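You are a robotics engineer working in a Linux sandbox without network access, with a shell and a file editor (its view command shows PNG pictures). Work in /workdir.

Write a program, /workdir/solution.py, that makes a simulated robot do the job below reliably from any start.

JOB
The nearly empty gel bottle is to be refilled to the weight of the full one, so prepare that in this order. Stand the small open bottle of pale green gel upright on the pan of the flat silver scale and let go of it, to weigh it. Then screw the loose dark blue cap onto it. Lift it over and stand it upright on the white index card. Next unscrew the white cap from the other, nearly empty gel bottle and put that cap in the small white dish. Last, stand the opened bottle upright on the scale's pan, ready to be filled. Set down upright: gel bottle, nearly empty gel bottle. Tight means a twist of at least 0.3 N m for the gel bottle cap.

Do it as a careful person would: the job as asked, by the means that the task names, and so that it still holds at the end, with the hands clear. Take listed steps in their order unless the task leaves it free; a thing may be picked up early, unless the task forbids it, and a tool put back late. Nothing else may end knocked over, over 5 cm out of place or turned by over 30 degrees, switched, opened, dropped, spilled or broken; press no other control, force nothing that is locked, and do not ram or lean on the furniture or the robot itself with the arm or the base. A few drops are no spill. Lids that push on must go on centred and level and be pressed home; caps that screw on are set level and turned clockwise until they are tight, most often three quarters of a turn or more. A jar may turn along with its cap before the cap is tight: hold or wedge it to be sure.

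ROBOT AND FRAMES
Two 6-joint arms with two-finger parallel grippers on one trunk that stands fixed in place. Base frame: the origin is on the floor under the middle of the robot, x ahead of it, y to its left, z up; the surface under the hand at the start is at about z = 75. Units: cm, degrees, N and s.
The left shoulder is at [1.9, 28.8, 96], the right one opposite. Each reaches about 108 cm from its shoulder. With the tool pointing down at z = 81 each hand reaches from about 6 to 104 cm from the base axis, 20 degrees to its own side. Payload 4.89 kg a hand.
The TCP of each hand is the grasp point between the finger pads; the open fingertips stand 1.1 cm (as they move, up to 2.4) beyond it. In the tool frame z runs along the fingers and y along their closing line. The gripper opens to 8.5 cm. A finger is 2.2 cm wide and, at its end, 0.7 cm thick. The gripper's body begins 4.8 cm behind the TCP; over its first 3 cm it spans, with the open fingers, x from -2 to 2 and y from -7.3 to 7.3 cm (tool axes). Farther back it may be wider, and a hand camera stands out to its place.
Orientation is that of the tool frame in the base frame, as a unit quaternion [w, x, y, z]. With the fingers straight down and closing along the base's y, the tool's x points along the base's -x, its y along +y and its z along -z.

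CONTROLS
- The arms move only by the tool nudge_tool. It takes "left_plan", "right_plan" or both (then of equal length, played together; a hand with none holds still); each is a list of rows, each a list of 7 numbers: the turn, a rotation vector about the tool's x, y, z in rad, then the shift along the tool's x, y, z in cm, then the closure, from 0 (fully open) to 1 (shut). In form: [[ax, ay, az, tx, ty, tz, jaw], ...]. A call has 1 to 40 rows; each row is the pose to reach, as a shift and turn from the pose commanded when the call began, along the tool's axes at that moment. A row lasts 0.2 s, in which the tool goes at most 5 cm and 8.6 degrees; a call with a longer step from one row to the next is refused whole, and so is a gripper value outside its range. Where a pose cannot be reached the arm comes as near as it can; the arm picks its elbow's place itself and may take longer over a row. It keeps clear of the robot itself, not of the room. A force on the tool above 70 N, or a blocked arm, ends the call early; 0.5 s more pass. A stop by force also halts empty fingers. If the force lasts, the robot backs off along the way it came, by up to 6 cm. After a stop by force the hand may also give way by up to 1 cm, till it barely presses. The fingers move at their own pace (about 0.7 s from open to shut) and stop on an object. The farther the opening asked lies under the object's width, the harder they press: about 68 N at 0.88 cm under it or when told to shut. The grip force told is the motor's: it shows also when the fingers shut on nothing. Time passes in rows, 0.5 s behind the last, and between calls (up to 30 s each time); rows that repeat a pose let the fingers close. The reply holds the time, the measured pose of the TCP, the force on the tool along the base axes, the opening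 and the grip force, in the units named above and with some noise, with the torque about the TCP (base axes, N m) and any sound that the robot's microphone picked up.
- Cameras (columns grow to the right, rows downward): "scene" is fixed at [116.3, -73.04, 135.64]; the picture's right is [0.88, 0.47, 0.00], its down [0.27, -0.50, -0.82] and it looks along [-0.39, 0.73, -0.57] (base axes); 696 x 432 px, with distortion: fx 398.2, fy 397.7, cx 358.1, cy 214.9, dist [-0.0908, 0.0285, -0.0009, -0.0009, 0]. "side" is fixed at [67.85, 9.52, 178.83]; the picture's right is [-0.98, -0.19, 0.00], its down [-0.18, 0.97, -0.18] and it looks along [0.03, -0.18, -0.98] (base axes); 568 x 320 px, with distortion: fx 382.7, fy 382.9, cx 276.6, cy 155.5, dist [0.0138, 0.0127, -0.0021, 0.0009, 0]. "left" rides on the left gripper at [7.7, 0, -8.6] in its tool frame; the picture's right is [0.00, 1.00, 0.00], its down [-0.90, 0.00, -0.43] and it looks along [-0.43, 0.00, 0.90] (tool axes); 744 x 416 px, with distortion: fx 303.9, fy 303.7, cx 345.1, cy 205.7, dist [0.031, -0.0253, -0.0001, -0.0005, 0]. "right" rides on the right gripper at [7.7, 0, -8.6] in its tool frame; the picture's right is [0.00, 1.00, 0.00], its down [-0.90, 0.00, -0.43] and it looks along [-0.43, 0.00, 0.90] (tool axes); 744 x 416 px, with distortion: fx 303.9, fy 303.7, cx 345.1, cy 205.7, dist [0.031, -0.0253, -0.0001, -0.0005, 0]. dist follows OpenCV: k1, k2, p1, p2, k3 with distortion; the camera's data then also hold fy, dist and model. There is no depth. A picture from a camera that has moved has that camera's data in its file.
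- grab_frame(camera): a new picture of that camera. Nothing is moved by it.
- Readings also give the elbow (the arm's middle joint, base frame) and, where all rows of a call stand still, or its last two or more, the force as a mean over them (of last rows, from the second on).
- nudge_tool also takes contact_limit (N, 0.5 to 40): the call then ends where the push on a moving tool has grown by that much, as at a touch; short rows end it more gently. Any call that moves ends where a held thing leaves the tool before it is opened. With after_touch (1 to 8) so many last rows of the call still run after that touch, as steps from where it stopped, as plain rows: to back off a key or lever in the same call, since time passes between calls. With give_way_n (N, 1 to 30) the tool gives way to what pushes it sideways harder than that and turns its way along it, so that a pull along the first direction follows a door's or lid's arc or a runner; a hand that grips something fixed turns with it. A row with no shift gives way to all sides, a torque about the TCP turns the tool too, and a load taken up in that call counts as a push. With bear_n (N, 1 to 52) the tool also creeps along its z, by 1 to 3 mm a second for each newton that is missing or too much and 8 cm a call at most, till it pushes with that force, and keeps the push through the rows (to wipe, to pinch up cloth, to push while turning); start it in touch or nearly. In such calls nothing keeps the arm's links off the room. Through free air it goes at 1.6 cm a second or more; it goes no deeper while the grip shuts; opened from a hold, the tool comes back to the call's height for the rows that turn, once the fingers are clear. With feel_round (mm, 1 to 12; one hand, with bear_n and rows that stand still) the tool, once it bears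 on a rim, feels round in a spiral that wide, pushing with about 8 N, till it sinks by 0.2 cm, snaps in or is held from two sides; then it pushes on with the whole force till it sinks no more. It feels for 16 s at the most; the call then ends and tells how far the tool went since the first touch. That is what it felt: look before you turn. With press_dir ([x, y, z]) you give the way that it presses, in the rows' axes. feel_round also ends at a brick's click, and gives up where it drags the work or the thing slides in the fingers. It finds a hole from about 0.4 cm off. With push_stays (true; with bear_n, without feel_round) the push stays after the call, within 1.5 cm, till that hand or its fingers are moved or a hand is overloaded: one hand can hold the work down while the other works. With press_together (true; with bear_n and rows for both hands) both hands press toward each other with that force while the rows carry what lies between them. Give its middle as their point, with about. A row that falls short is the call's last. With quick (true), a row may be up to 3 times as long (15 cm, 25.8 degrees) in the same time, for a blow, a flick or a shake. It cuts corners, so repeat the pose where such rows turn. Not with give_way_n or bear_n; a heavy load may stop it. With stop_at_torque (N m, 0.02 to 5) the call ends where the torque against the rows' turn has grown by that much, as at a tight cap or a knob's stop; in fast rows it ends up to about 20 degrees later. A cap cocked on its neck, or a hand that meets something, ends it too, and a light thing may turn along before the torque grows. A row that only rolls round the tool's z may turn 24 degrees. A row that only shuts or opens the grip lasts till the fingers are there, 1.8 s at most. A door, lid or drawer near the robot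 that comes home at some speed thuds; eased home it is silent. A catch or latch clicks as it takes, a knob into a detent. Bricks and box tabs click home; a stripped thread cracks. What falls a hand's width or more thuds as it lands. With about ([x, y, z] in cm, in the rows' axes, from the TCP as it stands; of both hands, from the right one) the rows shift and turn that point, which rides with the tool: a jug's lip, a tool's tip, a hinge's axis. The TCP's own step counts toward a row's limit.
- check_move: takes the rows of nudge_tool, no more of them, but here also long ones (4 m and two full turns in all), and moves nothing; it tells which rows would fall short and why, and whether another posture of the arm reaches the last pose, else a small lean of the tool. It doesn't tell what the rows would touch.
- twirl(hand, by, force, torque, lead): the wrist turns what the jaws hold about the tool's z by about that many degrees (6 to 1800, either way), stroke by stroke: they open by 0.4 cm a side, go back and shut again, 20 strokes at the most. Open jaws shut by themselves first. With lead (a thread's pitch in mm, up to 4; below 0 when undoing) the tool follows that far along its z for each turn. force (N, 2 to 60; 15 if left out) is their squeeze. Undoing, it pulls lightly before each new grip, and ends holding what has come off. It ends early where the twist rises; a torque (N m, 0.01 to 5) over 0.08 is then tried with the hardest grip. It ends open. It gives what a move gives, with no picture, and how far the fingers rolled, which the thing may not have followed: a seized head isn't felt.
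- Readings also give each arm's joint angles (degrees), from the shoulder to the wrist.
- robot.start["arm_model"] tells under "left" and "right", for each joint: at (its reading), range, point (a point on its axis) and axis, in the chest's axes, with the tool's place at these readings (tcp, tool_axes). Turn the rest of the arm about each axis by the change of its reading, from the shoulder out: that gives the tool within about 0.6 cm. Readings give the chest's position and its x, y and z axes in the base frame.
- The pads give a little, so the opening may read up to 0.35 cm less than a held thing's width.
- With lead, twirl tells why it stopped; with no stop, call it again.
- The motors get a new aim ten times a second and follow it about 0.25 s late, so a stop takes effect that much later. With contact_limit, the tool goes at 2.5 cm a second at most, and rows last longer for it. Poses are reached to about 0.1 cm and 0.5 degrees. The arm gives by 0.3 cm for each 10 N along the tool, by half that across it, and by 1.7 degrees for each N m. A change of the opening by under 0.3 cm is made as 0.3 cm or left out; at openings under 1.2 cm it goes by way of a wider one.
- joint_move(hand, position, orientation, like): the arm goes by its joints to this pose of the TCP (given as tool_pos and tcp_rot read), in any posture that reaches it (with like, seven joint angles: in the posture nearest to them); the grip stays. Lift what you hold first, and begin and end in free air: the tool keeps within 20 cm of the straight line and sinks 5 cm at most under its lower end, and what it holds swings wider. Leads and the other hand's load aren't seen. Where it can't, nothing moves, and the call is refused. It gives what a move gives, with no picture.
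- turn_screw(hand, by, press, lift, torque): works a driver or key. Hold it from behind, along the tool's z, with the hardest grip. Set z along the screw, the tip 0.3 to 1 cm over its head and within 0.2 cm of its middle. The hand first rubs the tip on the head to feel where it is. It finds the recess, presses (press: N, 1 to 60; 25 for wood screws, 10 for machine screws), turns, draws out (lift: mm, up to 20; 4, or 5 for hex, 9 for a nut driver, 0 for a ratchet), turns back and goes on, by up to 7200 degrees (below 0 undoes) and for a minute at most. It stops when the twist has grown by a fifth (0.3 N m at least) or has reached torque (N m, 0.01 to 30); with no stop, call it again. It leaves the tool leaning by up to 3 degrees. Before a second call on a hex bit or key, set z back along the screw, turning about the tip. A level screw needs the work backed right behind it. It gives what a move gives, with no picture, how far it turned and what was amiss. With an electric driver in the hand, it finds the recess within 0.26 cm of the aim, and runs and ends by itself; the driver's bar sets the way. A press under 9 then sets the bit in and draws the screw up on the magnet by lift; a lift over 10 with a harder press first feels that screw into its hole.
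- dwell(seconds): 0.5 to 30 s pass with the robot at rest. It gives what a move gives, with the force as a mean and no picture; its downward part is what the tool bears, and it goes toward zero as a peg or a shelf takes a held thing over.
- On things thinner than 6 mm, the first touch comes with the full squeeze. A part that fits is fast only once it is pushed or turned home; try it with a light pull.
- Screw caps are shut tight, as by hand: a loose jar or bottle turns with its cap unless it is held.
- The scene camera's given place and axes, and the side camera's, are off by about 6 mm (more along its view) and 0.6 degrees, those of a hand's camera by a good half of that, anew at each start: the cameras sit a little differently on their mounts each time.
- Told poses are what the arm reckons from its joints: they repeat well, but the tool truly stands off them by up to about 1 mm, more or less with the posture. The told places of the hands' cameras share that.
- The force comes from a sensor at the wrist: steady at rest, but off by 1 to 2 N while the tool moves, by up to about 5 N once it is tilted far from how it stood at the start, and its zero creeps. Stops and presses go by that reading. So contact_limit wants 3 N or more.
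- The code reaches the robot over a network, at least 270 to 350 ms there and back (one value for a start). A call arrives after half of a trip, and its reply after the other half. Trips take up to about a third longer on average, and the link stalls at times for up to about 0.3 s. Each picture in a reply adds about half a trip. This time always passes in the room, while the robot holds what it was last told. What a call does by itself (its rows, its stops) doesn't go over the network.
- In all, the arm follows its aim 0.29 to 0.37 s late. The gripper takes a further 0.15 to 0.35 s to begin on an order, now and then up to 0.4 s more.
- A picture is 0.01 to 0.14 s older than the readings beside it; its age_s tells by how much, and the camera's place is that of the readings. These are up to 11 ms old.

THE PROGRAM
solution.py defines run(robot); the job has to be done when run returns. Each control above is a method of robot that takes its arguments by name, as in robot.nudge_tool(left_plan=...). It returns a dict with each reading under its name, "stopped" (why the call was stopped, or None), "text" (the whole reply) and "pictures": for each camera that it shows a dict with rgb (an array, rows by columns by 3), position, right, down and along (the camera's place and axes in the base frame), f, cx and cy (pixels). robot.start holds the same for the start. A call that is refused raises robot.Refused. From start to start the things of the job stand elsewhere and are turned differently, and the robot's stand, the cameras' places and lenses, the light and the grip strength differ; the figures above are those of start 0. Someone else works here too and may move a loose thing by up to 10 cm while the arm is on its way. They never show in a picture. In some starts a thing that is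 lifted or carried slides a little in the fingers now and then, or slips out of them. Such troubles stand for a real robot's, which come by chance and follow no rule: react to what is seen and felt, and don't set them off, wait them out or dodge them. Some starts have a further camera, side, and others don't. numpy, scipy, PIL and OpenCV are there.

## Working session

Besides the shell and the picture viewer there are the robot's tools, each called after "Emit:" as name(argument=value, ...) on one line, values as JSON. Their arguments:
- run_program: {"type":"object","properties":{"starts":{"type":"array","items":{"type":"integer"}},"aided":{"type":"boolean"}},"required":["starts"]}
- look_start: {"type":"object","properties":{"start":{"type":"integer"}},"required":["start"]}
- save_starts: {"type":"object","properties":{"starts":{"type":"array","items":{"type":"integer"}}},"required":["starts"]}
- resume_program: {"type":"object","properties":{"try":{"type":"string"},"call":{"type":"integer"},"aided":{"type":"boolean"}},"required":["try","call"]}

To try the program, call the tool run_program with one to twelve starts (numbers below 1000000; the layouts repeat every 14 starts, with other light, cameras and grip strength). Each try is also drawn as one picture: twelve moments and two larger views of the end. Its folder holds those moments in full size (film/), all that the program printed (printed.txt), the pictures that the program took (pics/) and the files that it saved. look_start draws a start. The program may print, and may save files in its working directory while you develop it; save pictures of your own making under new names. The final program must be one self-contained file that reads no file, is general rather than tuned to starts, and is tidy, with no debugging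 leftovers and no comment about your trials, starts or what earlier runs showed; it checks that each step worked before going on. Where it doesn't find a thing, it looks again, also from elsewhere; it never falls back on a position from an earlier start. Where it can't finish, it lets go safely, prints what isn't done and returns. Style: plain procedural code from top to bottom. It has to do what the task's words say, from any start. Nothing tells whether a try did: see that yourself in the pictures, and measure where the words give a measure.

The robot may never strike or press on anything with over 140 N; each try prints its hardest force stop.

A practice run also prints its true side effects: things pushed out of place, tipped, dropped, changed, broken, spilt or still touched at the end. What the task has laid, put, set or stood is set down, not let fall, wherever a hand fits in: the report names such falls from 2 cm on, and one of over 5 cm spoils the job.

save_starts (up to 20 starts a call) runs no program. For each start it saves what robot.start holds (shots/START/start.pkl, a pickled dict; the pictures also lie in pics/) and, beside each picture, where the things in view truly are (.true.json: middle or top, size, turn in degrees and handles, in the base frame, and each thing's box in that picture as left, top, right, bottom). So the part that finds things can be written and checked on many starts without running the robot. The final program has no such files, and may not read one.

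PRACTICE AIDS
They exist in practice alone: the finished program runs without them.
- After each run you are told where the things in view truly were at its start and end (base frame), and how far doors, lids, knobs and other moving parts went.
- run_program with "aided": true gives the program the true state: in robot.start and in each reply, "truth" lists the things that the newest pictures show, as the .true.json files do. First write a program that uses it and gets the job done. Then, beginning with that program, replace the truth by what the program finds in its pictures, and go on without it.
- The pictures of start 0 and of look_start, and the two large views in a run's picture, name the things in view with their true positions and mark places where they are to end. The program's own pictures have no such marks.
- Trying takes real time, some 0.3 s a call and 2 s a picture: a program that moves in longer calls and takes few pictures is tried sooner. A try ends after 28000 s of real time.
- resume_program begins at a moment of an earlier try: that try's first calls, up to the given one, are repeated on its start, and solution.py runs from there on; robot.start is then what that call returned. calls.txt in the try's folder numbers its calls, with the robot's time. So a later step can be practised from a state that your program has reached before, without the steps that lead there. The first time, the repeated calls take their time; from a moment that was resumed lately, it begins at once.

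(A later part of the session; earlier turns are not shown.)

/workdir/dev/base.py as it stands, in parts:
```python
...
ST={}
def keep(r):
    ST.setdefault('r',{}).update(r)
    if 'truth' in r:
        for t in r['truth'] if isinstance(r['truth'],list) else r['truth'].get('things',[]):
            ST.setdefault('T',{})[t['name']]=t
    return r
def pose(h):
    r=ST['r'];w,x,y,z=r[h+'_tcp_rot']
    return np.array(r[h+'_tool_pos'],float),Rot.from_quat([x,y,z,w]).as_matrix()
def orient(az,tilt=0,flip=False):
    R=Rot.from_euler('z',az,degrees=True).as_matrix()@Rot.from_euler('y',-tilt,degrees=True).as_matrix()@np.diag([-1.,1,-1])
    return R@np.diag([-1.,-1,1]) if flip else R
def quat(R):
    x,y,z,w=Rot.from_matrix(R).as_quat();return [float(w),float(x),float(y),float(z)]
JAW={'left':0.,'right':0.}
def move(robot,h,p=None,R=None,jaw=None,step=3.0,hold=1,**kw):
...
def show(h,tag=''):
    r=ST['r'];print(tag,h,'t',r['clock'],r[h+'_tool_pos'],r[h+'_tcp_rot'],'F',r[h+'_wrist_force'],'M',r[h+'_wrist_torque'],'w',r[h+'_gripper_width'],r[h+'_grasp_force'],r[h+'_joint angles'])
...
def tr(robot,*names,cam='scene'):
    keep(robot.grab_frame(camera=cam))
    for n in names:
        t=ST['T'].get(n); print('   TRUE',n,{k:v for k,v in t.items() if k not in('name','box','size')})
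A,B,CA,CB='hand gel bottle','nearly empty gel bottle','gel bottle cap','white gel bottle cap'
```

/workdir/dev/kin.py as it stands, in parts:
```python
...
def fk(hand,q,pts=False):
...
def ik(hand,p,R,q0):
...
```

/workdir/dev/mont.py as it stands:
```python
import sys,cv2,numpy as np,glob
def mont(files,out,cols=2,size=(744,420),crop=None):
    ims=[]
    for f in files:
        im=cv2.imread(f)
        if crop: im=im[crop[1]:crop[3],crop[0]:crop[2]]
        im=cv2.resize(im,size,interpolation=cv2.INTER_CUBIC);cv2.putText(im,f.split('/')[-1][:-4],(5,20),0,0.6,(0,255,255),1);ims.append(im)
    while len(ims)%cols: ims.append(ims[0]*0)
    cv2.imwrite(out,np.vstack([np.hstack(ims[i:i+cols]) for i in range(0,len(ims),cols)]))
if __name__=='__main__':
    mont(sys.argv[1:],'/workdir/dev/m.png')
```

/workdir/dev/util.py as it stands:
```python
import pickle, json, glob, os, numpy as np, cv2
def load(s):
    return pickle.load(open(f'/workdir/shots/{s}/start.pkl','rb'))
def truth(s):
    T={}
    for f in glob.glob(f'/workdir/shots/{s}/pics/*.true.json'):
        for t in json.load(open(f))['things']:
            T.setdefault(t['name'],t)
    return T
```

Emit:
resume_program(try="005_start2", call=50, aided=true)

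```text
start 2: the program ran to its end; ended at 215 s after 9 calls; force stops 0; side effects: gel bottle is still touched; gel bottle/cap is still touched; picture: runs/006_start2/film.png
truly, at the start (base frame, cm): hand gel bottle middle [58.0, -1.9, 79.4], turned 124.0 degrees; parts scale pan top [59.6, 25.0, 76.8], turned -90.0 degrees; index card middle [62.4, -44.1, 75.1], turned -154.0 degrees; nearly empty gel bottle middle [66.1, -17.0, 79.4], turned 100.0 degrees; white gel bottle cap middle [66.1, -17.0, 83.6], turned 100.0 degrees; small dish middle [90.2, 5.7, 76.3], turned 69.0 degrees; white press top middle [66.1, -17.0, 85.0], turned to 0.0 degrees (shut 0.0, open 20.0); parts scale tare button middle [49.2, 19.5, 76.9], slid to -0.0 (shut 0.0, open 0.2); parts scale middle [57.8, 25.0, 75.9], turned -90.0 degrees; blue press top middle [77.0, -11.0, 77.4], turned to 0.0 degrees (shut 0.0, open 20.0); gel bottle cap middle [77.0, -11.0, 76.0], turned -90.0 degrees; large steel washer middle [80.7, 19.9, 75.2], turned -90.0 degrees
truly, at the end (base frame, cm): hand gel bottle middle [69.9, 5.0, 79.5], turned 133.0 degrees; parts scale pan top [59.6, 25.0, 76.8], turned -90.0 degrees; index card middle [62.4, -44.1, 75.1], turned -154.0 degrees; nearly empty gel bottle middle [66.1, -17.0, 79.4], turned 100.0 degrees; white gel bottle cap middle [66.1, -17.0, 83.6], turned 100.0 degrees; small dish middle [90.2, 5.7, 76.3], turned 69.0 degrees; blue press top middle [69.9, 5.0, 86.0], turned to -0.0 degrees (shut 0.0, open 20.0); gel bottle cap middle [69.9, 5.0, 84.6], turned -160.0 degrees; large steel washer middle [80.7, 19.9, 75.2], turned -90.0 degrees; white press top middle [66.1, -17.0, 85.0], turned to 0.0 degrees (shut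 0.0, open 20.0); parts scale middle [57.8, 25.0, 75.9], turned -90.0 degrees; small usb plug middle [97.8, -13.3, 75.3], turned -58.0 degrees; audio lead middle [99.6, -25.3, 75.9]; rechargeable battery middle [78.7, 47.9, 77.8], turned 95.0 degrees; rechargeable battery middle [82.3, 47.9, 77.8], turned -16.0 degrees
truly, parts that move: white press top turns from 0 (shut) to 20 (open) degrees: 0 at the start, 0 to 0 on the way, 0 at the end; parts scale tare button slides from 0 (shut) to 2 (open) mm: -0 at the start, -0 to -0 on the way, -0 at the end; blue press top turns from 0 (shut) to 20 (open) degrees: 0 at the start, 0 to 0 on the way, -0 at the end
   >>  | fingers rolled: 78.0; strokes: 3; stopped: the twist at the wrist rose to the torque asked for
 right t 152.8 [70.03, 4.93, 86.31] [0.004, 0.139, 0.99, 0.001] F [0.3, -0.1, 0.1] M [0.03, 0.05, -0.02] w 3.44 0.0 [26.6, 47.8, 0.0, 63.2, 111.4, 90.1, 42.6]
 left t 152.8 [69.36, 5.58, 79.7] [0.241, 0.719, -0.298, 0.58] F [0.2, -0.9, 2.3] M [0.23, 0.18, 0.16] w 2.48 81.9 [7.5, 43.6, 0.0, 102.0, 40.4, -53.4, -9.1]
   TRUE gel bottle cap {'centre': [69.9, 5.0, 83.6], 'yaw': 1.0, 'tilt': 0, 'foot_top_z': [82.6, 84.6]}
   TRUE hand gel bottle {'centre': [69.9, 5.0, 79.5], 'yaw': 131.0, 'tilt': 0, 'foot_top_z': [75.0, 83.9]}
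   >>  | fingers rolled: 1.0; strokes: 2; stopped: the twist at the wrist rose to the torque asked for
 right t 166.4 [70.0, 4.93, 86.33] [0.004, 0.164, 0.986, 0.001] F [0.2, -0.1, 0.5] M [0.02, 0.03, 0.0] w 3.44 0.1 [26.6, 47.8, 0.0, 63.3, 111.4, 90.1, 45.4]
 left t 166.4 [69.36, 5.58, 79.7] [0.241, 0.719, -0.298, 0.58] F [0.7, -0.8, 1.6] M [0.17, 0.11, 0.13] w 2.48 82.4 [7.5, 43.6, 0.0, 102.0, 40.4, -53.4, -9.1]
   TRUE gel bottle cap {'centre': [69.9, 5.0, 83.6], 'yaw': 1.0, 'tilt': 0, 'foot_top_z': [82.6, 84.6]}
   TRUE hand gel bottle {'centre': [69.9, 5.0, 79.5], 'yaw': 131.0, 'tilt': 0, 'foot_top_z': [75.0, 83.9]}
   >>  | fingers rolled: -360.0; strokes: 3
 right t 194.4 [69.93, 4.96, 86.71] [-0.002, 0.986, -0.167, -0.002] F [0.0, 0.0, 0.7] M [0.01, -0.01, -0.01] w 3.44 0.1 [26.5, 47.7, 0.0, 62.6, 110.3, 89.6, -134.4]
 left t 194.4 [69.37, 5.54, 79.77] [0.241, 0.719, -0.297, 0.58] F [1.0, -1.2, 1.2] M [0.17, 0.1, 0.12] w 2.48 81.7 [7.6, 43.5, 0.0, 102.0, 40.3, -53.5, -9.1]
   TRUE gel bottle cap {'centre': [69.9, 5.0, 84.0], 'yaw': 0.0, 'tilt': 0, 'foot_top_z': [83.0, 85.0]}
   TRUE hand gel bottle {'centre': [69.9, 5.0, 79.5], 'yaw': 132.0, 'tilt': 0, 'foot_top_z': [75.1, 84.0]}
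   >>  | fingers rolled: -200.0; strokes: 2; stopped: it has come off its thread and is still held
 right t 214.1 [69.97, 4.99, 87.38] [-0.001, 1.0, 0.005, -0.003] F [0.3, -0.5, 0.3] M [0.05, 0.02, -0.01] w 2.33 87.5 [26.5, 47.5, 0.0, 62.0, 109.3, 89.8, -154.1]
 left t 214.1 [69.37, 5.54, 79.77] [0.241, 0.719, -0.298, 0.58] F [-0.1, -1.0, 1.4] M [0.17, 0.12, 0.19] w 2.44 81.8 [7.5, 43.5, 0.0, 102.0, 40.3, -53.5, -9.1]
   TRUE gel bottle cap {'centre': [69.9, 5.0, 84.6], 'yaw': -160.0, 'tilt': 1, 'foot_top_z': [83.6, 85.6]}
   TRUE hand gel bottle {'centre': [69.9, 5.0, 79.5], 'yaw': 133.0, 'tilt': 0, 'foot_top_z': [75.1, 84.0]}
```

```bash
cd /workdir; cat > dev/e5.py <<'E'
def run(robot):
    keep(robot.start); T=ST['T']
    move(robot,'left',[60,25,105])
    keep(robot.joint_move(hand='left',position=[60,25,98],orientation=quat(orient(-30,78,True)),like=[5,30,0,110,45,-50,-8]))
    move(robot,'left',[80,-3,95],jaw=0.7)
    for tilt in (84,78,72,60):
        move(robot,'left',[80,-3,83],orient(-20,tilt,True))
        move(robot,'left',[80,-3,76],step=0.2,contact_limit=3);show('left',tilt)
        move(robot,'left',[80,-3,83])
    move(robot,'left',[60,25,98])
    r=robot.check_move(right_plan=[[0,0,0,-45,40,20,0]]);print(r['text']); print({k:v for k,v in r.items() if k not in('text','truth')})
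    r=robot.check_move(right_plan=[[0,0,0,-5,4,2,0]]);print(r['text']); print({k:v for k,v in r.items() if k not in('text','truth')})
    r=keep(robot.joint_move(hand='left',position=[60,25,102],orientation=quat(orient(0)),like=[10,10,0,85,95,90,10]));show('left')
    for w in (8.5,5,3.5,2.3):
        move(robot,'right',[72,-30,79],orient(0),jaw=1-w/8.5,hold=4)
        move(robot,'right',[72,-30,75],step=0.1,contact_limit=3);show('right',w)
        move(robot,'right',[72,-30,79])
E
cat dev/base.py dev/e5.py > solution.py
```

```text
(no output)
```

Emit:
run_program(starts=[4], aided=true)

```text
start 4: the program crashed; ended at 56 s after 21 calls; force stops 0; side effects: old gel bottle is still touched; picture: runs/007_start4/film.png
truly, at the start (base frame, cm): hand gel bottle middle [77.1, -38.7, 79.4], turned 175.0 degrees; parts scale pan top [71.8, 10.1, 76.8], turned -90.0 degrees; index card middle [64.0, -47.5, 75.1], turned 36.0 degrees; nearly empty gel bottle middle [73.5, -26.1, 79.4], turned -157.0 degrees; white gel bottle cap middle [73.5, -26.1, 83.6], turned -157.0 degrees; small dish middle [101.1, -0.8, 76.3], turned 73.0 degrees; parts scale tare button middle [61.4, 4.6, 76.9], slid to -0.0 (shut 0.0, open 0.2); parts scale middle [70.0, 10.1, 75.9], turned -90.0 degrees; white press top middle [73.5, -26.1, 85.0], turned to 0.0 degrees (shut 0.0, open 20.0); motor test rig lid middle [81.1, -80.0, 80.7], turned to -0.0 degrees (shut 0.0, open 125.0); motor test rig middle [80.4, -85.7, 77.9], turned -90.0 degrees; blue press top middle [82.0, -16.0, 77.4], turned to 0.0 degrees (shut 0.0, open 20.0)
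truly, at the end (base frame, cm): hand gel bottle middle [77.1, -38.7, 79.4], turned 175.0 degrees; parts scale pan top [71.8, 10.1, 76.8], turned -90.0 degrees; index card middle [64.0, -47.5, 75.1], turned 36.0 degrees; nearly empty gel bottle middle [74.9, -25.2, 79.5], turned -168.0 degrees; white gel bottle cap middle [75.0, -25.2, 83.6], turned -168.0 degrees; small dish middle [101.1, -0.8, 76.3], turned 73.0 degrees; white press top middle [75.0, -25.2, 85.0], turned to 0.0 degrees (shut 0.0, open 20.0); blue press top middle [82.0, -16.0, 77.4], turned to 0.0 degrees (shut 0.0, open 20.0); gel bottle cap middle [82.0, -16.0, 76.0], turned -90.0 degrees; video adapter middle [95.2, -43.6, 75.9], turned 0.0 degrees; monitor lead plug middle [95.2, -49.1, 75.8], turned 0.0 degrees; front thumb screw middle [93.9, -51.0, 75.8], turned to 0.0 degrees (shut 0.0, open 720.0); parts scale middle [70.0, 10.1, 75.9], turned -90.0 degrees; parts scale tare button middle [61.4, 4.6, 76.9], slid to -0.0 (shut 0.0, open 0.2); back thumb screw middle [96.4, -51.0, 75.8], turned to 0.0 degrees (shut 0.0, open 720.0); audio lead middle [104.6, -30.3, 75.9]
truly, parts that move: parts scale tare button slides from 0 (shut) to 2 (open) mm: -0 at the start, -0 to -0 on the way, -0 at the end; white press top turns from 0 (shut) to 20 (open) degrees: 0 at the start, 0 to 0 on the way, 0 at the end; motor test rig lid turns from 0 (shut) to 125 (open) degrees: -0 at the start, -0 to -0 on the way, -0 at the end; blue press top turns from 0 (shut) to 20 (open) degrees: 0 at the start, 0 to 0 on the way, 0 at the end; front thumb screw turns from 0 (shut) to 720 (open) degrees: 0 at the start, 0 to 0 on the way, 0 at the end; back thumb screw turns from 0 (shut) to 720 (open) degrees: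 0 at the start, 0 to 0 on the way, 0 at the end
-0.18, 0.42] w 2.52 0.1 [23.4, 54.3, 0.0, 79.5, 37.6, -93.5, 0.2]
stopped stopped in row 17 (left hand): the force on the tool changed by as much as was asked; the commanded pose now lies on the row's line, as far along as the tool got
78 left t 21.6 [80.03, -3.06, 80.24] [0.109, 0.767, -0.134, 0.619] F [0.1, -2.7, -0.2] M [0.01, -0.11, 0.39] w 2.52 0.1 [23.4, 54.5, 0.0, 76.2, 28.5, -93.4, 0.8]
stopped stopped in row 21 (left hand): the force on the tool changed by as much as was asked; the commanded pose now lies on the row's line, as far along as the tool got
72 left t 29.6 [79.98, -2.97, 79.34] [0.102, 0.795, -0.14, 0.581] F [0.0, -2.6, -0.7] M [0.03, -0.14, 0.37] w 2.52 0.1 [23.3, 55.1, 0.0, 72.8, 20.2, -93.2, 1.0]
stopped stopped in row 32 (left hand): the force on the tool changed by as much as was asked; the commanded pose now lies on the row's line, as far along as the tool got
60 left t 39.9 [80.07, -3.05, 77.19] [0.085, 0.855, -0.152, 0.489] F [0.5, -1.8, -0.3] M [0.06, -0.08, 0.25] w 2.52 0.1 [23.2, 58.8, 0.0, 61.8, 0.1, -92.9, 1.5]
right hand would fall short: row 1 (row 1: joint 3 at its end (1 is at the shoulder); short by 7.4 cm and 0.0 degrees; no clear posture reaches the last pose from here)
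{'stopped': None, 'right hand would fall short': 'row 1 (row 1: joint 3 at its end (1 is at the shoulder); short by 7.4 cm and 0.0 degrees; no clear posture reaches the last pose from here)', 'pictures': {}}
every row is in reach
{'stopped': None, 'every row is in reach': '', 'pictures': {}}
 left t 51.0 [60.05, 24.97, 101.99] [0.001, -0.002, 1.0, -0.001] F [-0.4, 0.3, -0.1] M [-0.05, -0.06, 0.0] w 2.52 0.0 [3.8, 10.3, 0.0, 97.0, 107.3, 89.9, 4.0]
Traceback (most recent call last):
  File "solution.py", line 57, in run
    move(robot,'right',[72,-30,75],step=0.1,contact_limit=3);show('right',w)
    ~~~~^^^^^^^^^^^^^^^^^^^^^^^^^^^^^^^^^^^^^^^^^^^^^^^^^^^^
  File "solution.py", line 28, in move
    r=keep(robot.nudge_tool(**{h+'_plan':rows},**kw))
           ~~~~~~~~~~~~~~~~^^^^^^^^^^^^^^^^^^^^^^^^^
Refused: the rows must be a list of 1 to 40 entries
```

```bash
cd /workdir; head -3 runs/007_start4/printed.txt | cut -c1-250; ls runs/007_start4/film; python3 dev/mont.py $(ls runs/007_start4/film/*.png | sed -n '3,6p'); cd dev; python3 -c "
from util import *
seen={}
for s in range(20):
    for n,t in truth(s).items():
        c=t.get('centre',t.get('top'))
        seen.setdefault(n,[]).append((s,c,t.get('foot_top_z')))
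for n,v in seen.items():
    C=np.array([c for s,c,f in v]); print(n,len(v),C.min(0),C.max(0),v[0][2])
"
```

```text
stopped stopped in row 12 (left hand): the force on the tool changed by as much as was asked; the commanded pose now lies on the row's line, as far along as the tool got
84 left t 14.6 [80.01, -2.97, 81.17] [0.114, 0.733, -0.13, 0.658] F [0.7, -3.1, -0.7] M [-0.05, -0.18, 0.42] w 2.52 0.1 [23.4, 54.3, 0.0, 79.5, 37.6, -93.5, 0.2]
stopped stopped in row 17 (left hand): the force on the tool changed by as much as was asked; the commanded pose now lies on the row's line, as far along as the tool got
00_0s.png
01_6s.png
02_11s.png
03_11s.png
04_17s.png
05_23s.png
06_30s.png
07_40s.png
08_45s.png
09_45s.png
10_51s.png
11_56s.png
hand gel bottle 20 [ 58.  -38.7  79.4] [77.1 14.1 79.4] [75.0, 83.9]
parts scale pan 20 [59.6 10.1 76.8] [84.  32.1 76.8] None
index card 20 [ 55.3 -47.6  75.1] [79.8 -4.2 75.1] [75.0, 75.2]
nearly empty gel bottle 20 [ 50.7 -26.8  79.4] [82.1 13.4 79.4] [75.0, 83.9]
white gel bottle cap 20 [ 50.7 -26.8  83.6] [82.1 13.4 83.6] [82.6, 84.6]
small dish 20 [ 81.6 -11.1  76.3] [104.4  13.4  76.3] [75.0, 77.7]
white press top 20 [ 50.7 -26.8  85. ] [82.1 13.4 85. ] None
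blue press top 14 [ 77.  -21.   77.4] [ 87.  -11.   77.4] None
gel bottle cap 13 [ 77. -21.  76.] [ 87. -11.  76.] [75.0, 76.9]
parts scale tare button 20 [49.2  4.6 76.9] [73.6 26.6 76.9] None
video adapter 6 [ 90.2 -48.6  75.9] [ 95.2 -38.6  75.9] [75.0, 76.7]
monitor lead plug 6 [ 90.2 -54.1  75.8] [ 95.2 -44.1  75.8] [75.0, 76.6]
front thumb screw 6 [ 88.9 -56.   75.8] [ 93.9 -46.   75.8] None
parts scale 20 [57.8 10.1 75.9] [82.2 32.1 75.9] [75.0, 76.8]
back thumb screw 3 [ 91.4 -56.   75.8] [ 96.4 -46.   75.8] None
power lead 1 [103.2 -35.6  75.4] [103.2 -35.6  75.4] None
large steel washer 3 [80.7  9.9 75.2] [87.8 27.  75.2] [75.0, 75.4]
motor test rig lid 1 [ 81.1 -80.   80.7] [ 81.1 -80.   80.7] None
motor test rig 1 [ 80.4 -85.7  77.9] [ 80.4 -85.7  77.9] [75.0, 80.8]
rechargeable battery 5 [78.7 37.9 77.8] [83.7 47.9 77.8] [75.3, 80.3]
battery rack 1 [80.5 41.5 76.1] [80.5 41.5 76.1] [75.0, 77.2]
```

View /workdir/dev/m.png

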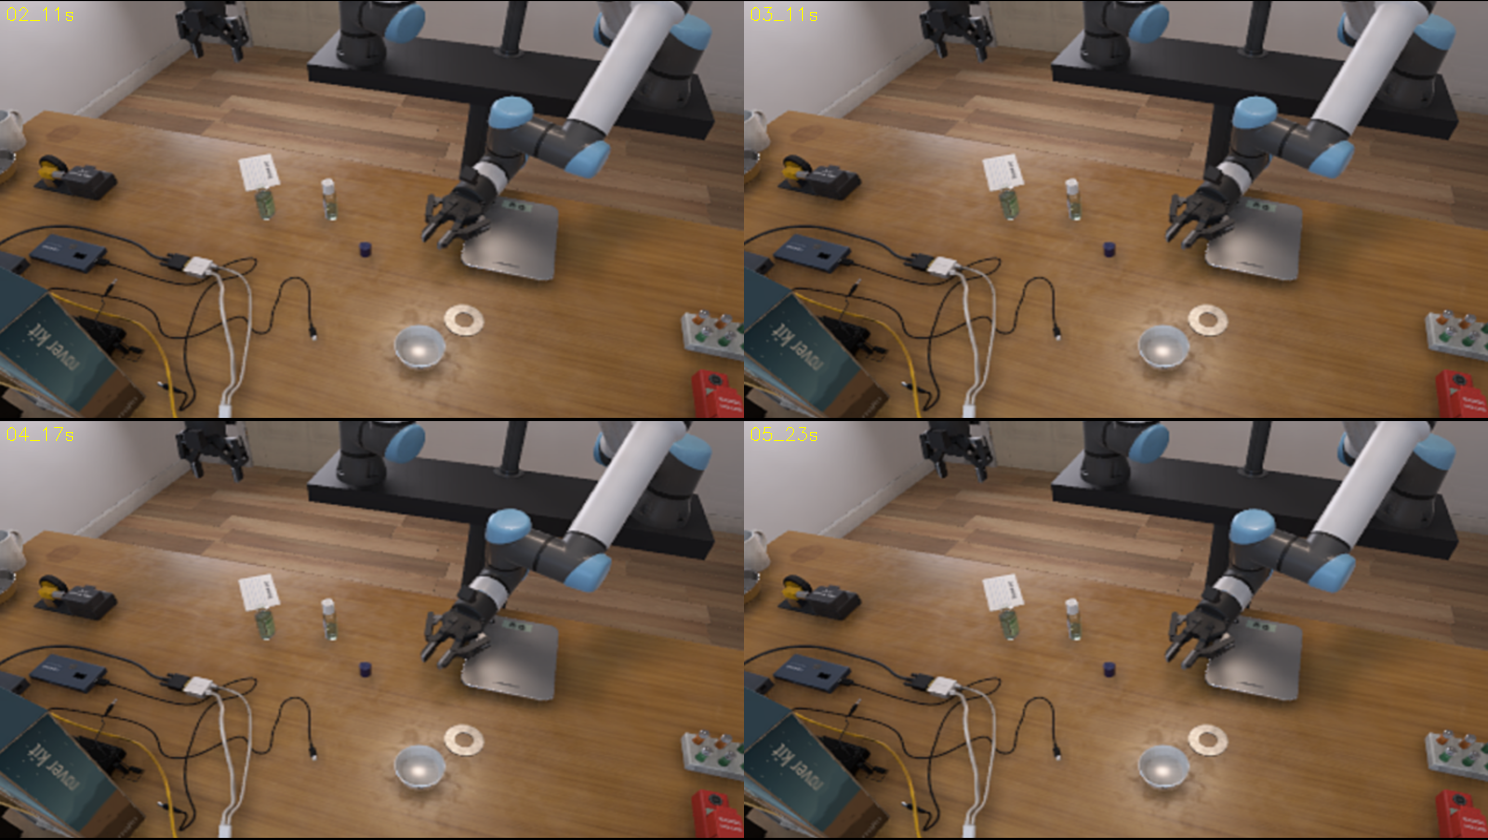

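```bash
cd /workdir; cat >> dev/base.py <<'E'
def extra(r):
    t=r['text']; print('   >>',t.split('clock')[0].strip(),'|', t.split('chest axes')[1].split(']]')[1].strip().replace('\n','; '))
E
cat > dev/e6.py <<'E'
def run(robot):
    keep(robot.start); T=ST['T']
    JAW['right']=1-1.7/8.5; JAW['left']=1-1.8/8.5
    keep(robot.dwell(seconds=0.5))
    W=np.array([70,4.93]); u=np.array([1,-1])/2**.5; v=np.array([1,1])/2**.5
    for off in (0*u,0.1*u,-0.1*u,0.2*u,-0.2*v,0.35*u,-0.35*u+0.2*v):
        print('OFF',off)
        move(robot,'right',[*(W+off),87.3],orient(135))
        r=move(robot,'right',[*(W+off),85],step=0.15,contact_limit=5);show('right')
        r=keep(robot.nudge_tool(right_plan=[[0,0,0,0,0,0,JAW['right']]]*5,bear_n=8,feel_round=5));extra(r);show('right');tr(robot,CA,A,cam='left')
        p,R=pose('right')
        move(robot,'right',[p[0],p[1],87.3],step=0.3,contact_limit=10);show('right')
E
cat dev/base.py dev/e6.py > solution.py
```

```text
(no output)
```

Emit:
resume_program(try="004_start2", call=40, aided=true)

```text
start 2: the program ran to its end; ended at 210 s after 36 calls; force stops 0; side effects: gel bottle is still touched; gel bottle/cap is still touched; picture: runs/008_start2/film.png
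truly, at the start (base frame, cm): hand gel bottle middle [58.0, -1.9, 79.4], turned 124.0 degrees; parts scale pan top [59.6, 25.0, 76.8], turned -90.0 degrees; index card middle [62.4, -44.1, 75.1], turned -154.0 degrees; nearly empty gel bottle middle [66.1, -17.0, 79.4], turned 100.0 degrees; white gel bottle cap middle [66.1, -17.0, 83.6], turned 100.0 degrees; small dish middle [90.2, 5.7, 76.3], turned 69.0 degrees; white press top middle [66.1, -17.0, 85.0], turned to 0.0 degrees (shut 0.0, open 20.0); parts scale tare button middle [49.2, 19.5, 76.9], slid to -0.0 (shut 0.0, open 0.2); parts scale middle [57.8, 25.0, 75.9], turned -90.0 degrees; blue press top middle [77.0, -11.0, 77.4], turned to 0.0 degrees (shut 0.0, open 20.0); gel bottle cap middle [77.0, -11.0, 76.0], turned -90.0 degrees; large steel washer middle [80.7, 19.9, 75.2], turned -90.0 degrees
truly, at the end (base frame, cm): hand gel bottle middle [69.9, 5.1, 79.5], turned 131.0 degrees; parts scale pan top [59.6, 25.0, 76.8], turned -90.0 degrees; index card middle [62.4, -44.1, 75.1], turned -154.0 degrees; nearly empty gel bottle middle [66.1, -17.0, 79.4], turned 100.0 degrees; white gel bottle cap middle [66.1, -17.0, 83.6], turned 100.0 degrees; small dish middle [90.2, 5.7, 76.3], turned 69.0 degrees; blue press top middle [69.8, 5.1, 86.9], turned to 0.0 degrees (shut 0.0, open 20.0); gel bottle cap middle [69.8, 5.1, 85.5], turned -91.0 degrees; large steel washer middle [80.7, 19.9, 75.2], turned -90.0 degrees; white press top middle [66.1, -17.0, 85.0], turned to 0.0 degrees (shut 0.0, open 20.0); parts scale middle [57.8, 25.0, 75.9], turned -90.0 degrees; small usb plug middle [97.8, -13.3, 75.3], turned -58.0 degrees; rechargeable battery middle [78.7, 47.9, 77.8], turned 95.0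 degrees; audio lead middle [99.6, -25.3, 75.9]; rechargeable battery middle [82.3, 47.9, 77.8], turned -16.0 degrees
truly, parts that move: white press top turns from 0 (shut) to 20 (open) degrees: 0 at the start, 0 to 0 on the way, 0 at the end; parts scale tare button slides from 0 (shut) to 2 (open) mm: -0 at the start, -0 to -0 on the way, -0 at the end; blue press top turns from 0 (shut) to 20 (open) degrees: 0 at the start, 0 to 0 on the way, 0 at the end
2.3, 7.7] M [0.14, 0.1, -0.02] w 2.29 66.4 [26.1, 47.8, 0.0, 62.8, 110.9, 89.9, -108.9]
   TRUE gel bottle cap {'centre': [70.4, 4.6, 84.9], 'yaw': -91.0, 'tilt': 1, 'foot_top_z': [83.9, 85.9]}
   TRUE hand gel bottle {'centre': [69.9, 5.0, 79.5], 'yaw': 131.0, 'tilt': 1, 'foot_top_z': [75.0, 83.9]}
 right t 174.8 [70.37, 4.45, 86.87] [0.0, 0.924, -0.382, 0.001] F [-0.1, -0.2, 0.5] M [0.04, 0.0, -0.01] w 2.29 67.1 [26.1, 47.7, 0.0, 62.6, 110.3, 90.1, -108.9]
OFF [ 0.25 -0.25]
stopped stopped in row 8 (right hand): the force on the tool changed by as much as was asked; the commanded pose now lies on the row's line, as far along as the tool got
 right t 178.7 [70.3, 4.71, 86.66] [0.0, 0.924, -0.382, 0.001] F [0.1, -0.5, 1.8] M [0.08, 0.05, 0.01] w 2.29 67.1 [26.3, 47.9, 0.0, 62.4, 110.4, 90.1, -108.7]
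   >>  | stopped in row 5 (right hand): it sank and bears again, or is held from two sides; the commanded pose is now the measured one
 right t 193.9 [69.94, 5.09, 85.77] [0.001, 0.924, -0.382, 0.001] F [0.1, -0.5, 1.3] M [0.03, 0.03, 0.0] w 2.29 67.4 [26.7, 48.3, 0.0, 63.0, 111.4, 90.2, -108.4]
   TRUE gel bottle cap {'centre': [69.9, 5.1, 84.0], 'yaw': -91.0, 'tilt': 0, 'foot_top_z': [83.0, 85.0]}
   TRUE hand gel bottle {'centre': [69.9, 5.1, 79.5], 'yaw': 131.0, 'tilt': 0, 'foot_top_z': [75.0, 83.9]}
 right t 196.9 [69.92, 5.07, 87.3] [0.0, 0.924, -0.382, 0.001] F [-0.3, -0.6, 0.2] M [0.1, -0.02, -0.03] w 2.29 67.1 [26.7, 47.5, 0.0, 62.1, 109.7, 90.1, -108.4]
OFF [-0.11  0.39]
stopped stopped in row 8 (right hand): the force on the tool changed by as much as was asked; the commanded pose now lies on the row's line, as far along as the tool got
 right t 200.7 [69.96, 5.33, 86.66] [0.0, 0.924, -0.382, 0.001] F [0.1, -0.1, 1.6] M [0.02, 0.02, 0.01] w 2.29 67.1 [26.9, 48.1, 0.0, 62.1, 110.2, 90.1, -108.2]
   >>  | stopped in row 5 (right hand): it sank and bears again, or is held from two sides; the commanded pose is now the measured one
 right t 206.5 [69.87, 5.12, 85.76] [0.0, 0.924, -0.382, 0.001] F [0.8, 0.0, 2.5] M [0.05, 0.0, 0.02] w 2.29 66.8 [26.7, 48.3, 0.0, 63.2, 111.5, 90.1, -108.4]
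   TRUE gel bottle cap {'centre': [69.8, 5.1, 84.0], 'yaw': -91.0, 'tilt': 0, 'foot_top_z': [83.0, 85.0]}
   TRUE hand gel bottle {'centre': [69.9, 5.1, 79.5], 'yaw': 131.0, 'tilt': 0, 'foot_top_z': [75.0, 83.9]}
 right t 209.5 [69.85, 5.1, 87.26] [0.0, 0.924, -0.382, 0.001] F [0.0, -0.1, 0.3] M [0.01, 0.02, -0.02] w 2.29 66.9 [26.7, 47.5, 0.0, 62.3, 109.8, 90.1, -108.3]
```

```bash
cd /workdir; cut -c1-200 runs/008_start2/printed.txt | grep -v '^stopped' | head -36 | sed 's/\[0.0[0-9]*, 0.92[^F]*//'
```

```text
OFF [ 0. -0.]
 right t 74.0 [70.02, 4.93, 85.75] F [0.3, -0.1, 1.4] M [-0.04, 0.05, 0.01] w 2.29 67.1 [26.5, 48.4, 0.0, 62.8, 111.1, 90.0, -108.7]
   >>  | 
 right t 91.6 [70.0, 4.93, 85.74] F [-2.5, 1.0, 8.6] M [-0.07, 0.11, -0.05] w 2.29 66.8 [26.5, 48.4, 0.0, 63.0, 111.3, 90.0, -109.6]
   TRUE gel bottle cap {'centre': [70.0, 4.9, 84.0], 'yaw': -90.0, 'tilt': 0, 'foot_top_z': [83.0, 84.9]}
   TRUE hand gel bottle {'centre': [70.0, 4.9, 79.4], 'yaw': 129.0, 'tilt': 0, 'foot_top_z': [75.0, 83.9]}
 right t 94.5 [70.05, 4.84, 86.9] F [-0.1, 0.4, 0.3] M [-0.05, -0.02, -0.02] w 2.29 67.3 [26.5, 47.7, 0.0, 62.5, 110.1, 90.1, -109.7]
OFF [ 0.07 -0.07]
 right t 98.4 [70.14, 4.86, 86.68] F [-0.4, 0.1, 1.1] M [0.0, -0.05, 0.01] w 2.29 67.1 [26.5, 48.0, 0.0, 62.3, 110.2, 90.1, -108.7]
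   >>  | stopped in row 5 (right hand): it sank and bears again, or is held from two sides; the commanded pose is now the measured one
 right t 105.8 [69.97, 5.0, 85.77] F [0.0, -0.5, 2.5] M [0.03, 0.0, 0.0] w 2.29 66.7 [26.8, 48.5, 0.0, 62.8, 111.1, 90.6, -108.4]
   TRUE gel bottle cap {'centre': [69.9, 5.0, 84.0], 'yaw': -91.0, 'tilt': 1, 'foot_top_z': [83.0, 85.0]}
   TRUE hand gel bottle {'centre': [70.0, 5.0, 79.5], 'yaw': 129.0, 'tilt': 1, 'foot_top_z': [75.0, 83.9]}
 right t 108.7 [70.0, 5.01, 87.3] F [-0.2, -0.2, 0.7] M [0.04, -0.03, -0.01] w 2.29 67.1 [26.8, 47.7, 0.0, 61.9, 109.4, 90.6, -108.4]
OFF [-0.07  0.07]
 right t 113.9 [69.93, 5.02, 85.77] F [0.7, 0.1, 1.2] M [-0.05, 0.05, 0.0] w 2.29 66.7 [26.7, 48.4, 0.0, 62.9, 111.2, 90.4, -108.5]
   >>  | 
 right t 131.5 [69.84, 5.02, 85.77] F [2.0, -2.4, 7.6] M [-0.11, -0.01, 0.02] w 2.29 67.3 [26.7, 48.2, 0.0, 63.4, 111.7, 90.3, -107.8]
   TRUE gel bottle cap {'centre': [69.8, 5.0, 84.0], 'yaw': -91.0, 'tilt': 1, 'foot_top_z': [83.0, 85.0]}
   TRUE hand gel bottle {'centre': [69.9, 5.0, 79.5], 'yaw': 130.0, 'tilt': 1, 'foot_top_z': [75.0, 83.9]}
 right t 134.2 [69.86, 5.03, 86.06] F [0.7, -0.1, -1.1] M [0.01, 0.03, 0.0] w 2.29 67.1 [26.8, 48.0, 0.0, 63.3, 111.5, 90.4, -107.8]
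OFF [ 0.14 -0.14]
 right t 137.9 [70.13, 4.81, 86.83] [-0.001, 0.924, -0.383, 0.0] F [-0.3, -0.2, 1.4] M [0.0, -0.01, 0.01] w 2.29 67.1 [26.4, 47.7, 0.0, 62.5, 110.3, 89.9, -108.6]
   >>  | stopped in row 5 (right hand): it sank and bears again, or is held from two sides; the commanded pose is now the measured one
 right t 148.2 [69.89, 5.09, 85.78] F [0.2, -0.1, 1.7] M [-0.04, 0.0, -0.03] w 2.29 66.9 [26.9, 48.3, 0.0, 63.2, 111.6, 90.6, -108.2]
   TRUE gel bottle cap {'centre': [69.9, 5.1, 84.0], 'yaw': -91.0, 'tilt': 1, 'foot_top_z': [83.0, 85.0]}
   TRUE hand gel bottle {'centre': [69.9, 5.0, 79.5], 'yaw': 130.0, 'tilt': 1, 'foot_top_z': [75.0, 84.0]}
 right t 151.1 [69.89, 5.11, 87.31] F [0.5, 0.2, 0.0] M [-0.03, 0.08, -0.02] w 2.29 66.8 [26.9, 47.5, 0.0, 62.2, 109.8, 90.6, -108.2]
OFF [-0.14 -0.14]
 right t 154.9 [69.88, 4.84, 86.68] F [-0.1, -0.1, 1.2] M [-0.01, 0.03, 0.01] w 2.29 67.2 [26.5, 47.6, 0.0, 63.1, 110.7, 90.1, -108.5]
   >>  | 
 right t 172.5 [70.36, 4.56, 86.67] [-0.003, 0.924, -0.383, 0.001] F [0.9, 2.3, 7.7] M [0.14, 0.1, -0.02] w 2.29 66.4 [26.1, 47.8, 0.0, 62.8, 110.9, 89.9, -108.9]
   TRUE gel bottle cap {'centre': [70.4, 4.6, 84.9], 'yaw': -91.0, 'tilt': 1, 'foot_top_z': [83.9, 85.9]}
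   TRUE hand gel bottle {'centre': [69.9, 5.0, 79.5], 'yaw': 131.0, 'tilt': 1, 'foot_top_z': [75.0, 83.9]}
 right t 174.8 [70.37, 4.45, 86.87] F [-0.1, -0.2, 0.5] M [0.04, 0.0, -0.01] w 2.29 67.1 [26.1, 47.7, 0.0, 62.6, 110.3, 90.1, -108.9]
OFF [ 0.25 -0.25]
```

```bash
mkdir -p /workdir/dev/src; cd /workdir/dev/src; cat > a_head.py <<'E'
"""Prepare the refill of a gel bottle: weigh and cap the full one, open and weigh the empty one.

Units are cm, degrees and N. A hand's pose is [x, y, z, heading, lean]: the fingers close along a
level line at right angles to the heading, and lean from straight down toward the heading.
"""
import cv2
import numpy as np
from scipy import ndimage, optimize
from scipy.spatial import Delaunay
from scipy.spatial.transform import Rotation

TABLE = 75.0
FULL, EMPTY = "full bottle", "nearly empty bottle"
BLUE, WHITE = "blue cap", "white cap"
SCALE, CARD, DISH = "scale", "card", "dish"

# Half length, half width and height of each thing; a bottle's height counts a cap.
SIZE = {FULL: (1.9, 1.25, 10.3), EMPTY: (1.9, 1.25, 10.3), BLUE: (1.15, 1.15, 2.7), WHITE: (1.15, 1.15, 2.7),
        SCALE: (11.0, 8.5, 1.8), CARD: (6.35, 3.8, 0.15), DISH: (4.0, 4.0, 2.7)}
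NECK_WIDTH, NECK_TOP = 1.85, 8.9
CAP_SEATED, CAP_TIGHT = 8.0, 7.6          # the cap's foot above the bottle's foot
PAN_SHIFT = 1.8                           # from the scale's middle, away from its display
DISH_FLOOR = 0.7

# The arms and hands.
SIDE = {"left": 1, "right": -1}
UPPER_ARM, FOREARM, WRIST_OFFSET, WRIST, HAND = 42.5, 39.2, 13.4, 10.0, 24.2
FULL_OPENING, FINGER_TIP, FINGER_HALF = 8.5, 2.3, 1.1
PARK = {"left": np.array([50.0, 42.0, 108.0, 0.0, 0.0]), "right": np.array([50.0, -45.0, 108.0, 0.0, 0.0])}
HOVER = TABLE + 16.0
HOLD_LEAN, HOLD_HEIGHT = -78.0, 4.7       # the left hand steadies a bottle from the side, camera on top

link = {}        # the robot, and where its shoulders are
now = {}         # the newest readings
closure = {}     # what each gripper was last told
held = {}        # hand -> name of the thing that it carries, and that thing's foot in the tool frame
things = {}      # name -> [x, y, yaw, z of its foot] for what stands somewhere
cap_on = {}      # bottle -> the cap that is on it


class Setback(Exception):
    """A step did not work out; it may be tried again."""


E
cat > b_motion.py <<'E'
# ---------------------------------------------------------------- geometry of the arms

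def unit(heading):
    return np.array([np.cos(np.radians(heading)), np.sin(np.radians(heading))])


def heading_of(vector):
    return float(np.degrees(np.arctan2(vector[1], vector[0])))


def wrap(angle, period=360.0):
    return (angle + period / 2) % period - period / 2


def axes_of(poses):
    """The tool's axes, as columns, for one pose or many."""
    angles = np.stack([poses[..., 3], -poses[..., 4]], -1)
    return Rotation.from_euler("ZY", angles, degrees=True).as_matrix() * [-1, 1, -1]


def measured(hand):
    w, x, y, z = now[hand + "_tcp_rot"]
    return np.array(now[hand + "_tool_pos"], float), Rotation.from_quat([x, y, z, w]).as_matrix()


def pose_of(hand):
    place, axes = measured(hand)
    heading = heading_of([axes[1, 1], -axes[0, 1]])
    return np.r_[place, heading, np.degrees(np.arctan2(axes[:2, 2] @ unit(heading), -axes[2, 2]))]


def raised(pose, z):
    return np.r_[pose[:2], z, pose[3:]]


def arm_layout(hand, poses, flipped):
    """For each pose: the arm's stretch (1 is straight), the wrist's roll, and points on wrist and forearm."""
    axes = axes_of(poses)
    shoulder = link[hand]
    centre = poses[:, :3] - HAND * axes[:, :, 2] - shoulder
    radius = np.maximum(np.hypot(centre[:, 0], centre[:, 1]), WRIST_OFFSET + 1)
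    plane = np.arctan2(centre[:, 1], centre[:, 0]) + SIDE[hand] * np.arcsin(WRIST_OFFSET / radius)
    normal = np.stack([-np.sin(plane), np.cos(plane), 0 * plane], 1)
    bend = np.cross(axes[:, :, 2], normal) * (-1 if flipped else 1)
    bend /= np.linalg.norm(bend, axis=1, keepdims=True) + 1e-9
    roll = np.degrees(np.arctan2((bend * axes[:, :, 1]).sum(1), -(bend * axes[:, :, 0]).sum(1)))
    joint = centre - WRIST * bend
    wrist = joint + SIDE[hand] * WRIST_OFFSET * normal
    span = np.linalg.norm(wrist, axis=1, keepdims=True)
    along = np.minimum((span ** 2 + UPPER_ARM ** 2 - FOREARM ** 2) / (2 * span), UPPER_ARM)
    elbow = wrist / span * along + np.cross(wrist / span, normal) * np.sqrt(UPPER_ARM ** 2 - along ** 2)
    points = [joint, (joint + wrist) / 2] + [wrist + k * (elbow - wrist) for k in (0, 0.2, 0.4)]
    return span[:, 0] / (UPPER_ARM + FOREARM), roll, np.stack(points, 1) + shoulder


def is_flipped(hand):
    return now[hand + "_joint angles"][5] < 0


def in_reach(hand, poses, flipped=False, stretch_limit=0.992):
    stretch, roll, _ = arm_layout(hand, poses, flipped)
    return (stretch < stretch_limit) & (stretch > 0.35) & (np.abs(roll) < 165)


def balls_of(hand, poses, opening, flipped):
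    """Balls that enclose the hand, its load and the forearm: their centres for each pose, and their radii."""
    half = opening / 2
    balls = [(8.2, 0, -9.7, 2.1), (-3.2, 0, -9.6, 2.2), (0, 0, -7.0, 2.6), (0, 0, -11, 3.9), (0, 0, -16, 3.9),
             (0, 0, -20.5, 4.1), (0, 0, -24.5, 5.0)]
    for side in (1, -1):
        balls += [(0, side * (half + 0.1), 1.3, 1.0), (0, side * (half + 0.5), -0.7, 1.3),
                  (0, side * (half + 1.6), -3.2, 1.6), (0, side * (half / 2 + 3.6), -6.3, 1.9)]
    balls = np.array(balls)
    axes = axes_of(poses)
    centres = [poses[:, None, :3] + np.einsum("nij,kj->nki", axes, balls[:, :3]), arm_layout(hand, poses, flipped)[2]]
    radii = [balls[:, 3], np.full(5, 4.8)]
    if hand in held:
        name, foot = held[hand]
        heights = np.arange(0.6, SIZE[name][2] - 1.5, 1.5)
        centres.append((poses[:, :3] + axes @ foot)[:, None] + heights[:, None] * [0, 0, 1])
        radii.append(np.full(len(heights), SIZE[name][0]))
    return np.concatenate(centres, 1), np.concatenate(radii)


def distance_to(name, points):
    """How far points are from the box round a thing."""
    x, y, yaw, foot = things[name]
    offset = points[..., :2] - [x, y]
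    length, width, height = SIZE[name]
    gaps = [np.abs(offset @ unit(yaw)) - length, np.abs(offset @ unit(yaw + 90)) - width, points[..., 2] - foot - height]
    return np.linalg.norm(np.maximum(gaps, 0), axis=0)


def clearance(hand, poses, opening, ignore=(), flipped=False, other_arm=True):
    """The least gap, for each pose, between the arm and the things on the table or the other arm."""
    centres, radii = balls_of(hand, poses, opening, flipped)
    gap = np.full(len(poses), 10.0)
    for name in things:
        if name not in ignore and name != CARD:
            gap = np.minimum(gap, (distance_to(name, centres) - radii).min(1))
    if other_arm:
        other = "left" if hand == "right" else "right"
        others, other_radii = balls_of(other, pose_of(other)[None], now[other + "_gripper_width"], is_flipped(other))
        apart = np.linalg.norm(centres[:, :, None] - others[0], axis=-1) - radii[:, None] - other_radii
        gap = np.minimum(gap, apart.min((1, 2)))
    return gap


# ---------------------------------------------------------------- moving

def command(control, **arguments):
    robot = link["robot"]
    try:
        reply = getattr(robot, control)(**arguments)
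    except robot.Refused as refusal:
        raise Setback(f"{control} was refused: {refusal}")
    now.update(reply)
    return reply


def play(hand, poses, **options):
    """One call through the given poses. Returns whether it ran to its end."""
    place, axes = measured(hand)
    turns = Rotation.from_matrix(axes.T @ axes_of(poses)).as_rotvec()
    rows = np.c_[turns, (poses[:, :3] - place) @ axes, np.full(len(poses), closure[hand])]
    reply = command("nudge_tool", **{hand + "_plan": rows.tolist()}, **options)
    check_load(hand)
    return not reply["stopped"]


def check_load(hand):
    if hand in held and (now[hand + "_grasp_force"] < 5 or now[hand + "_gripper_width"] < 1.7):
        name, foot = held.pop(hand)
        place, axes = measured(hand)
        things[name] = np.r_[(place + axes @ foot)[:2], 0.0, TABLE]
        raise Setback(f"the {name} slipped out of the fingers")


def glide(hand, goal, turn=None):
    """A straight move through free air that starts and ends softly."""
    start = pose_of(hand)
    change = goal - start
    change[3] = wrap(change[3]) if turn is None else turn
    rows = max(np.linalg.norm(change[:3]) / (1.8 if hand in held else 2.8), np.hypot(*change[3:]) / 5.2, 2)
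    legs = int(np.ceil(rows / 27))
    time = np.linspace(0, 1, int(np.ceil(rows / legs)) + 1)[1:]
    share = np.r_[time ** 2 * (3 - 2 * time), 1]
    for leg in range(legs):
        if not play(hand, start + change * (leg + share[:, None]) / legs):
            raise Setback(f"the {hand} hand was stopped on its way: {now['stopped']}")
    if np.linalg.norm(pose_of(hand)[:3] - goal[:3]) > 0.8:
        raise Setback(f"the {hand} hand did not get to where it was sent")


def creep(hand, goal, limit=4.0, step=0.45):
    """A slow straight move that ends at a touch. Returns whether it touched."""
    start = pose_of(hand)
    change = goal - start
    change[3] = wrap(change[3])
    rows = int(np.clip(np.ceil(np.linalg.norm(change[:3]) / step), 1, 39))
    share = np.r_[np.arange(1, rows + 1) / rows, 1]
    return not play(hand, start + change * share[:, None], contact_limit=limit)


def settle(hand, goal):
    """Takes out what is left between the tool and a goal that it has all but reached."""
    for _ in range(2):
        if np.linalg.norm(pose_of(hand)[:2] - goal[:2]) > 0.04:
            play(hand, np.array([goal, goal]))


def travel(hand, goal):
    """Rises as far as needed, crosses to above the goal past all that is in the way, and sinks to it."""
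    start = pose_of(hand)
    flipped = is_flipped(hand)
    shortest = wrap(goal[3] - start[3])
    share = np.linspace(0, 1, 25)[:, None]
    across = unit(heading_of(goal[:2] - start[:2]) + 90)
    routes = []
    for turn in (shortest, shortest - 360 * np.sign(shortest)):
        end = np.r_[goal[:3], start[3] + turn, goal[4]]
        for height in np.arange(max(start[2], goal[2]), TABLE + 42, 1.5):
            for detour in (0, 5, -5, 10, -10, 15, -15):
                via = raised((start + end) / 2, height) + np.r_[detour * across, 0, 0, 0]
                corners = [raised(start, height)] + [via] * bool(detour) + [raised(end, height)]
                routes.append((height + 0.3 * abs(detour) + abs(turn) / 180, corners))
    for _, corners in sorted(routes, key=lambda route: route[0]):
        path = np.concatenate([a + share * (b - a) for a, b in zip(corners, corners[1:])])
        stretch, roll, _ = arm_layout(hand, path, flipped)
        if stretch.max() > 0.999 or np.abs(np.unwrap(roll, period=360)).max() > max(170, abs(roll[0]) + 1):
            continue
        gaps = clearance(hand, path, now[hand + "_gripper_width"], flipped=flipped)
        if gaps.min() > min(1.5, max(0.3, min(gaps[0], gaps[-1]) - 0.2)):
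            break
    else:
        raise Setback(f"no clear way for the {hand} hand")
    if corners[0][2] > start[2] + 0.3:
        glide(hand, corners[0])
    for a, b in zip(corners, corners[1:]):
        glide(hand, b, b[3] - a[3])
    if corners[-1][2] > goal[2] + 0.3:
        glide(hand, goal)


def set_jaws(hand, opening, **options):
    """Drives the fingers toward an opening. Returns the width at which they stopped."""
    closure[hand] = 1 - opening / FULL_OPENING
    command("nudge_tool", **{hand + "_plan": [[0, 0, 0, 0, 0, 0, closure[hand]]] * 2}, **options)
    return now[hand + "_gripper_width"]


def wrist_force(hand):
    return np.array(command("dwell", seconds=0.5)[hand + "_wrist_force"])


def flip_left_wrist(flipped):
    """Changes the left arm between its posture for working from above and that for holding from the side."""
    if is_flipped("left") != flipped:
        side_pose, top_pose = np.r_[55, 28, TABLE + 27, 150, HOLD_LEAN], np.r_[55, 28, TABLE + 27, 0, 0]
        travel("left", top_pose if flipped else side_pose)
        goal = side_pose if flipped else top_pose
        x, y, z, w = Rotation.from_matrix(axes_of(goal)).as_quat()
        command("joint_move", hand="left", position=goal[:3].tolist(), orientation=[w, x, y, z],
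                like=[-10, 10, 0, 125, 30, -50, -10] if flipped else [0, 5, 0, 100, 105, 90, 0])
        if is_flipped("left") != flipped:
            raise Setback("the left wrist did not change its posture")


def park(hand):
    if hand == "left":
        flip_left_wrist(False)
    if np.linalg.norm(pose_of(hand)[:3] - PARK[hand][:3]) > 2:
        travel(hand, PARK[hand])


def call_up(hand):
    """Makes room for one hand to work from above; a left hand that steadies a bottle stays."""
    if hand == "left":
        park("right")
        flip_left_wrist(False)
    elif now["left_grasp_force"] < 5:
        park("left")


E
cd ..; python3 - <<'E'
from util import *
import kin
src=open('src/a_head.py').read()+open('src/b_motion.py').read()
exec(src)
link.update(left=np.array([6,42,96.]),right=np.array([6,-42,96.]))
np.set_printoptions(precision=1,suppress=True,linewidth=150)
for h,p,fl,q0 in (('right',[70,10,86,70,0],False,kin.AM['right']['at']),('left',[100,10,79,-30,45],False,kin.AM['left']['at']),('left',[70,0,79,135,-78],True,[10,20,0,110,45,-60,0]),('left',[55,28,102,150,-78],True,[10,20,0,110,45,-60,0]),('left',[55,28,102,0,0],False,kin.AM['left']['at'])):
    p=np.array(p,float)
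    q,e=kin.ik(h,p[:3],axes_of(p),q0); print(q,e); print(kin.fk(h,q,True)[2][3:6].ravel())
    s,r,pts=arm_layout(h,p[None],fl); print(s*100,r,pts[0].ravel())
E
```

```text
[ 29.7  52.9   0.   54.2 107.1  90.  -40.3] 0.013988498662525708
[ 35.1 -24.6 121.7  67.6  -6.  110.2  61.3   5.  110.2]
[89.1] [-40.3] [ 61.3   5.  110.2  64.6  -0.8 110.2  68.   -6.6 110.2  61.5 -10.3 112.5  54.9 -14.  114.8]
[  7.2  71.8   0.   48.8 163.3  74.1 -16.6] 0.010089442118651476
[ 46.   36.3 109.3  79.5  32.1  89.3  77.9  19.5  89.3]
[91.1] [16.6] [77.9 19.5 89.3 78.7 26.1 89.3 79.6 32.8 89.3 72.9 33.6 93.3 66.2 34.4 97.3]
[ 13.6  46.7   0.   96.7  39.4 -59.4  -7.2] 0.006087871881249815
[ 35.9  34.  125.2  58.6  28.5  93.7  55.6  16.2  93.7]
[66.5] [7.2] [ 55.6  16.2  93.7  57.2  22.7  93.7  58.8  29.2  93.7  54.2  30.3 100.   49.7  31.4 106.3]
[-23.6  -5.2   0.  129.2  14.3 -38.  -15.8] 0.0015940825444420632
[  2.7  39.8 138.4  32.5  52.8 116.4  37.6  41.2 116.4]
[43.1] [15.8] [ 37.6  41.2 116.4  34.9  47.3 116.4  32.2  53.5 116.4  26.3  50.9 120.8  20.3  48.3 125.2]
[  0.7   2.6   0.  105.6 108.3  90.    0.7] 0.0028341847720361017
[  7.9  41.3 138.5  45.2  40.8 126.2  45.   28.1 126.2]
[60.5] [-0.7] [ 45.   28.1 126.2  45.1  34.8 126.2  45.2  41.5 126.2  37.7  41.6 128.7  30.3  41.7 131.1]
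```

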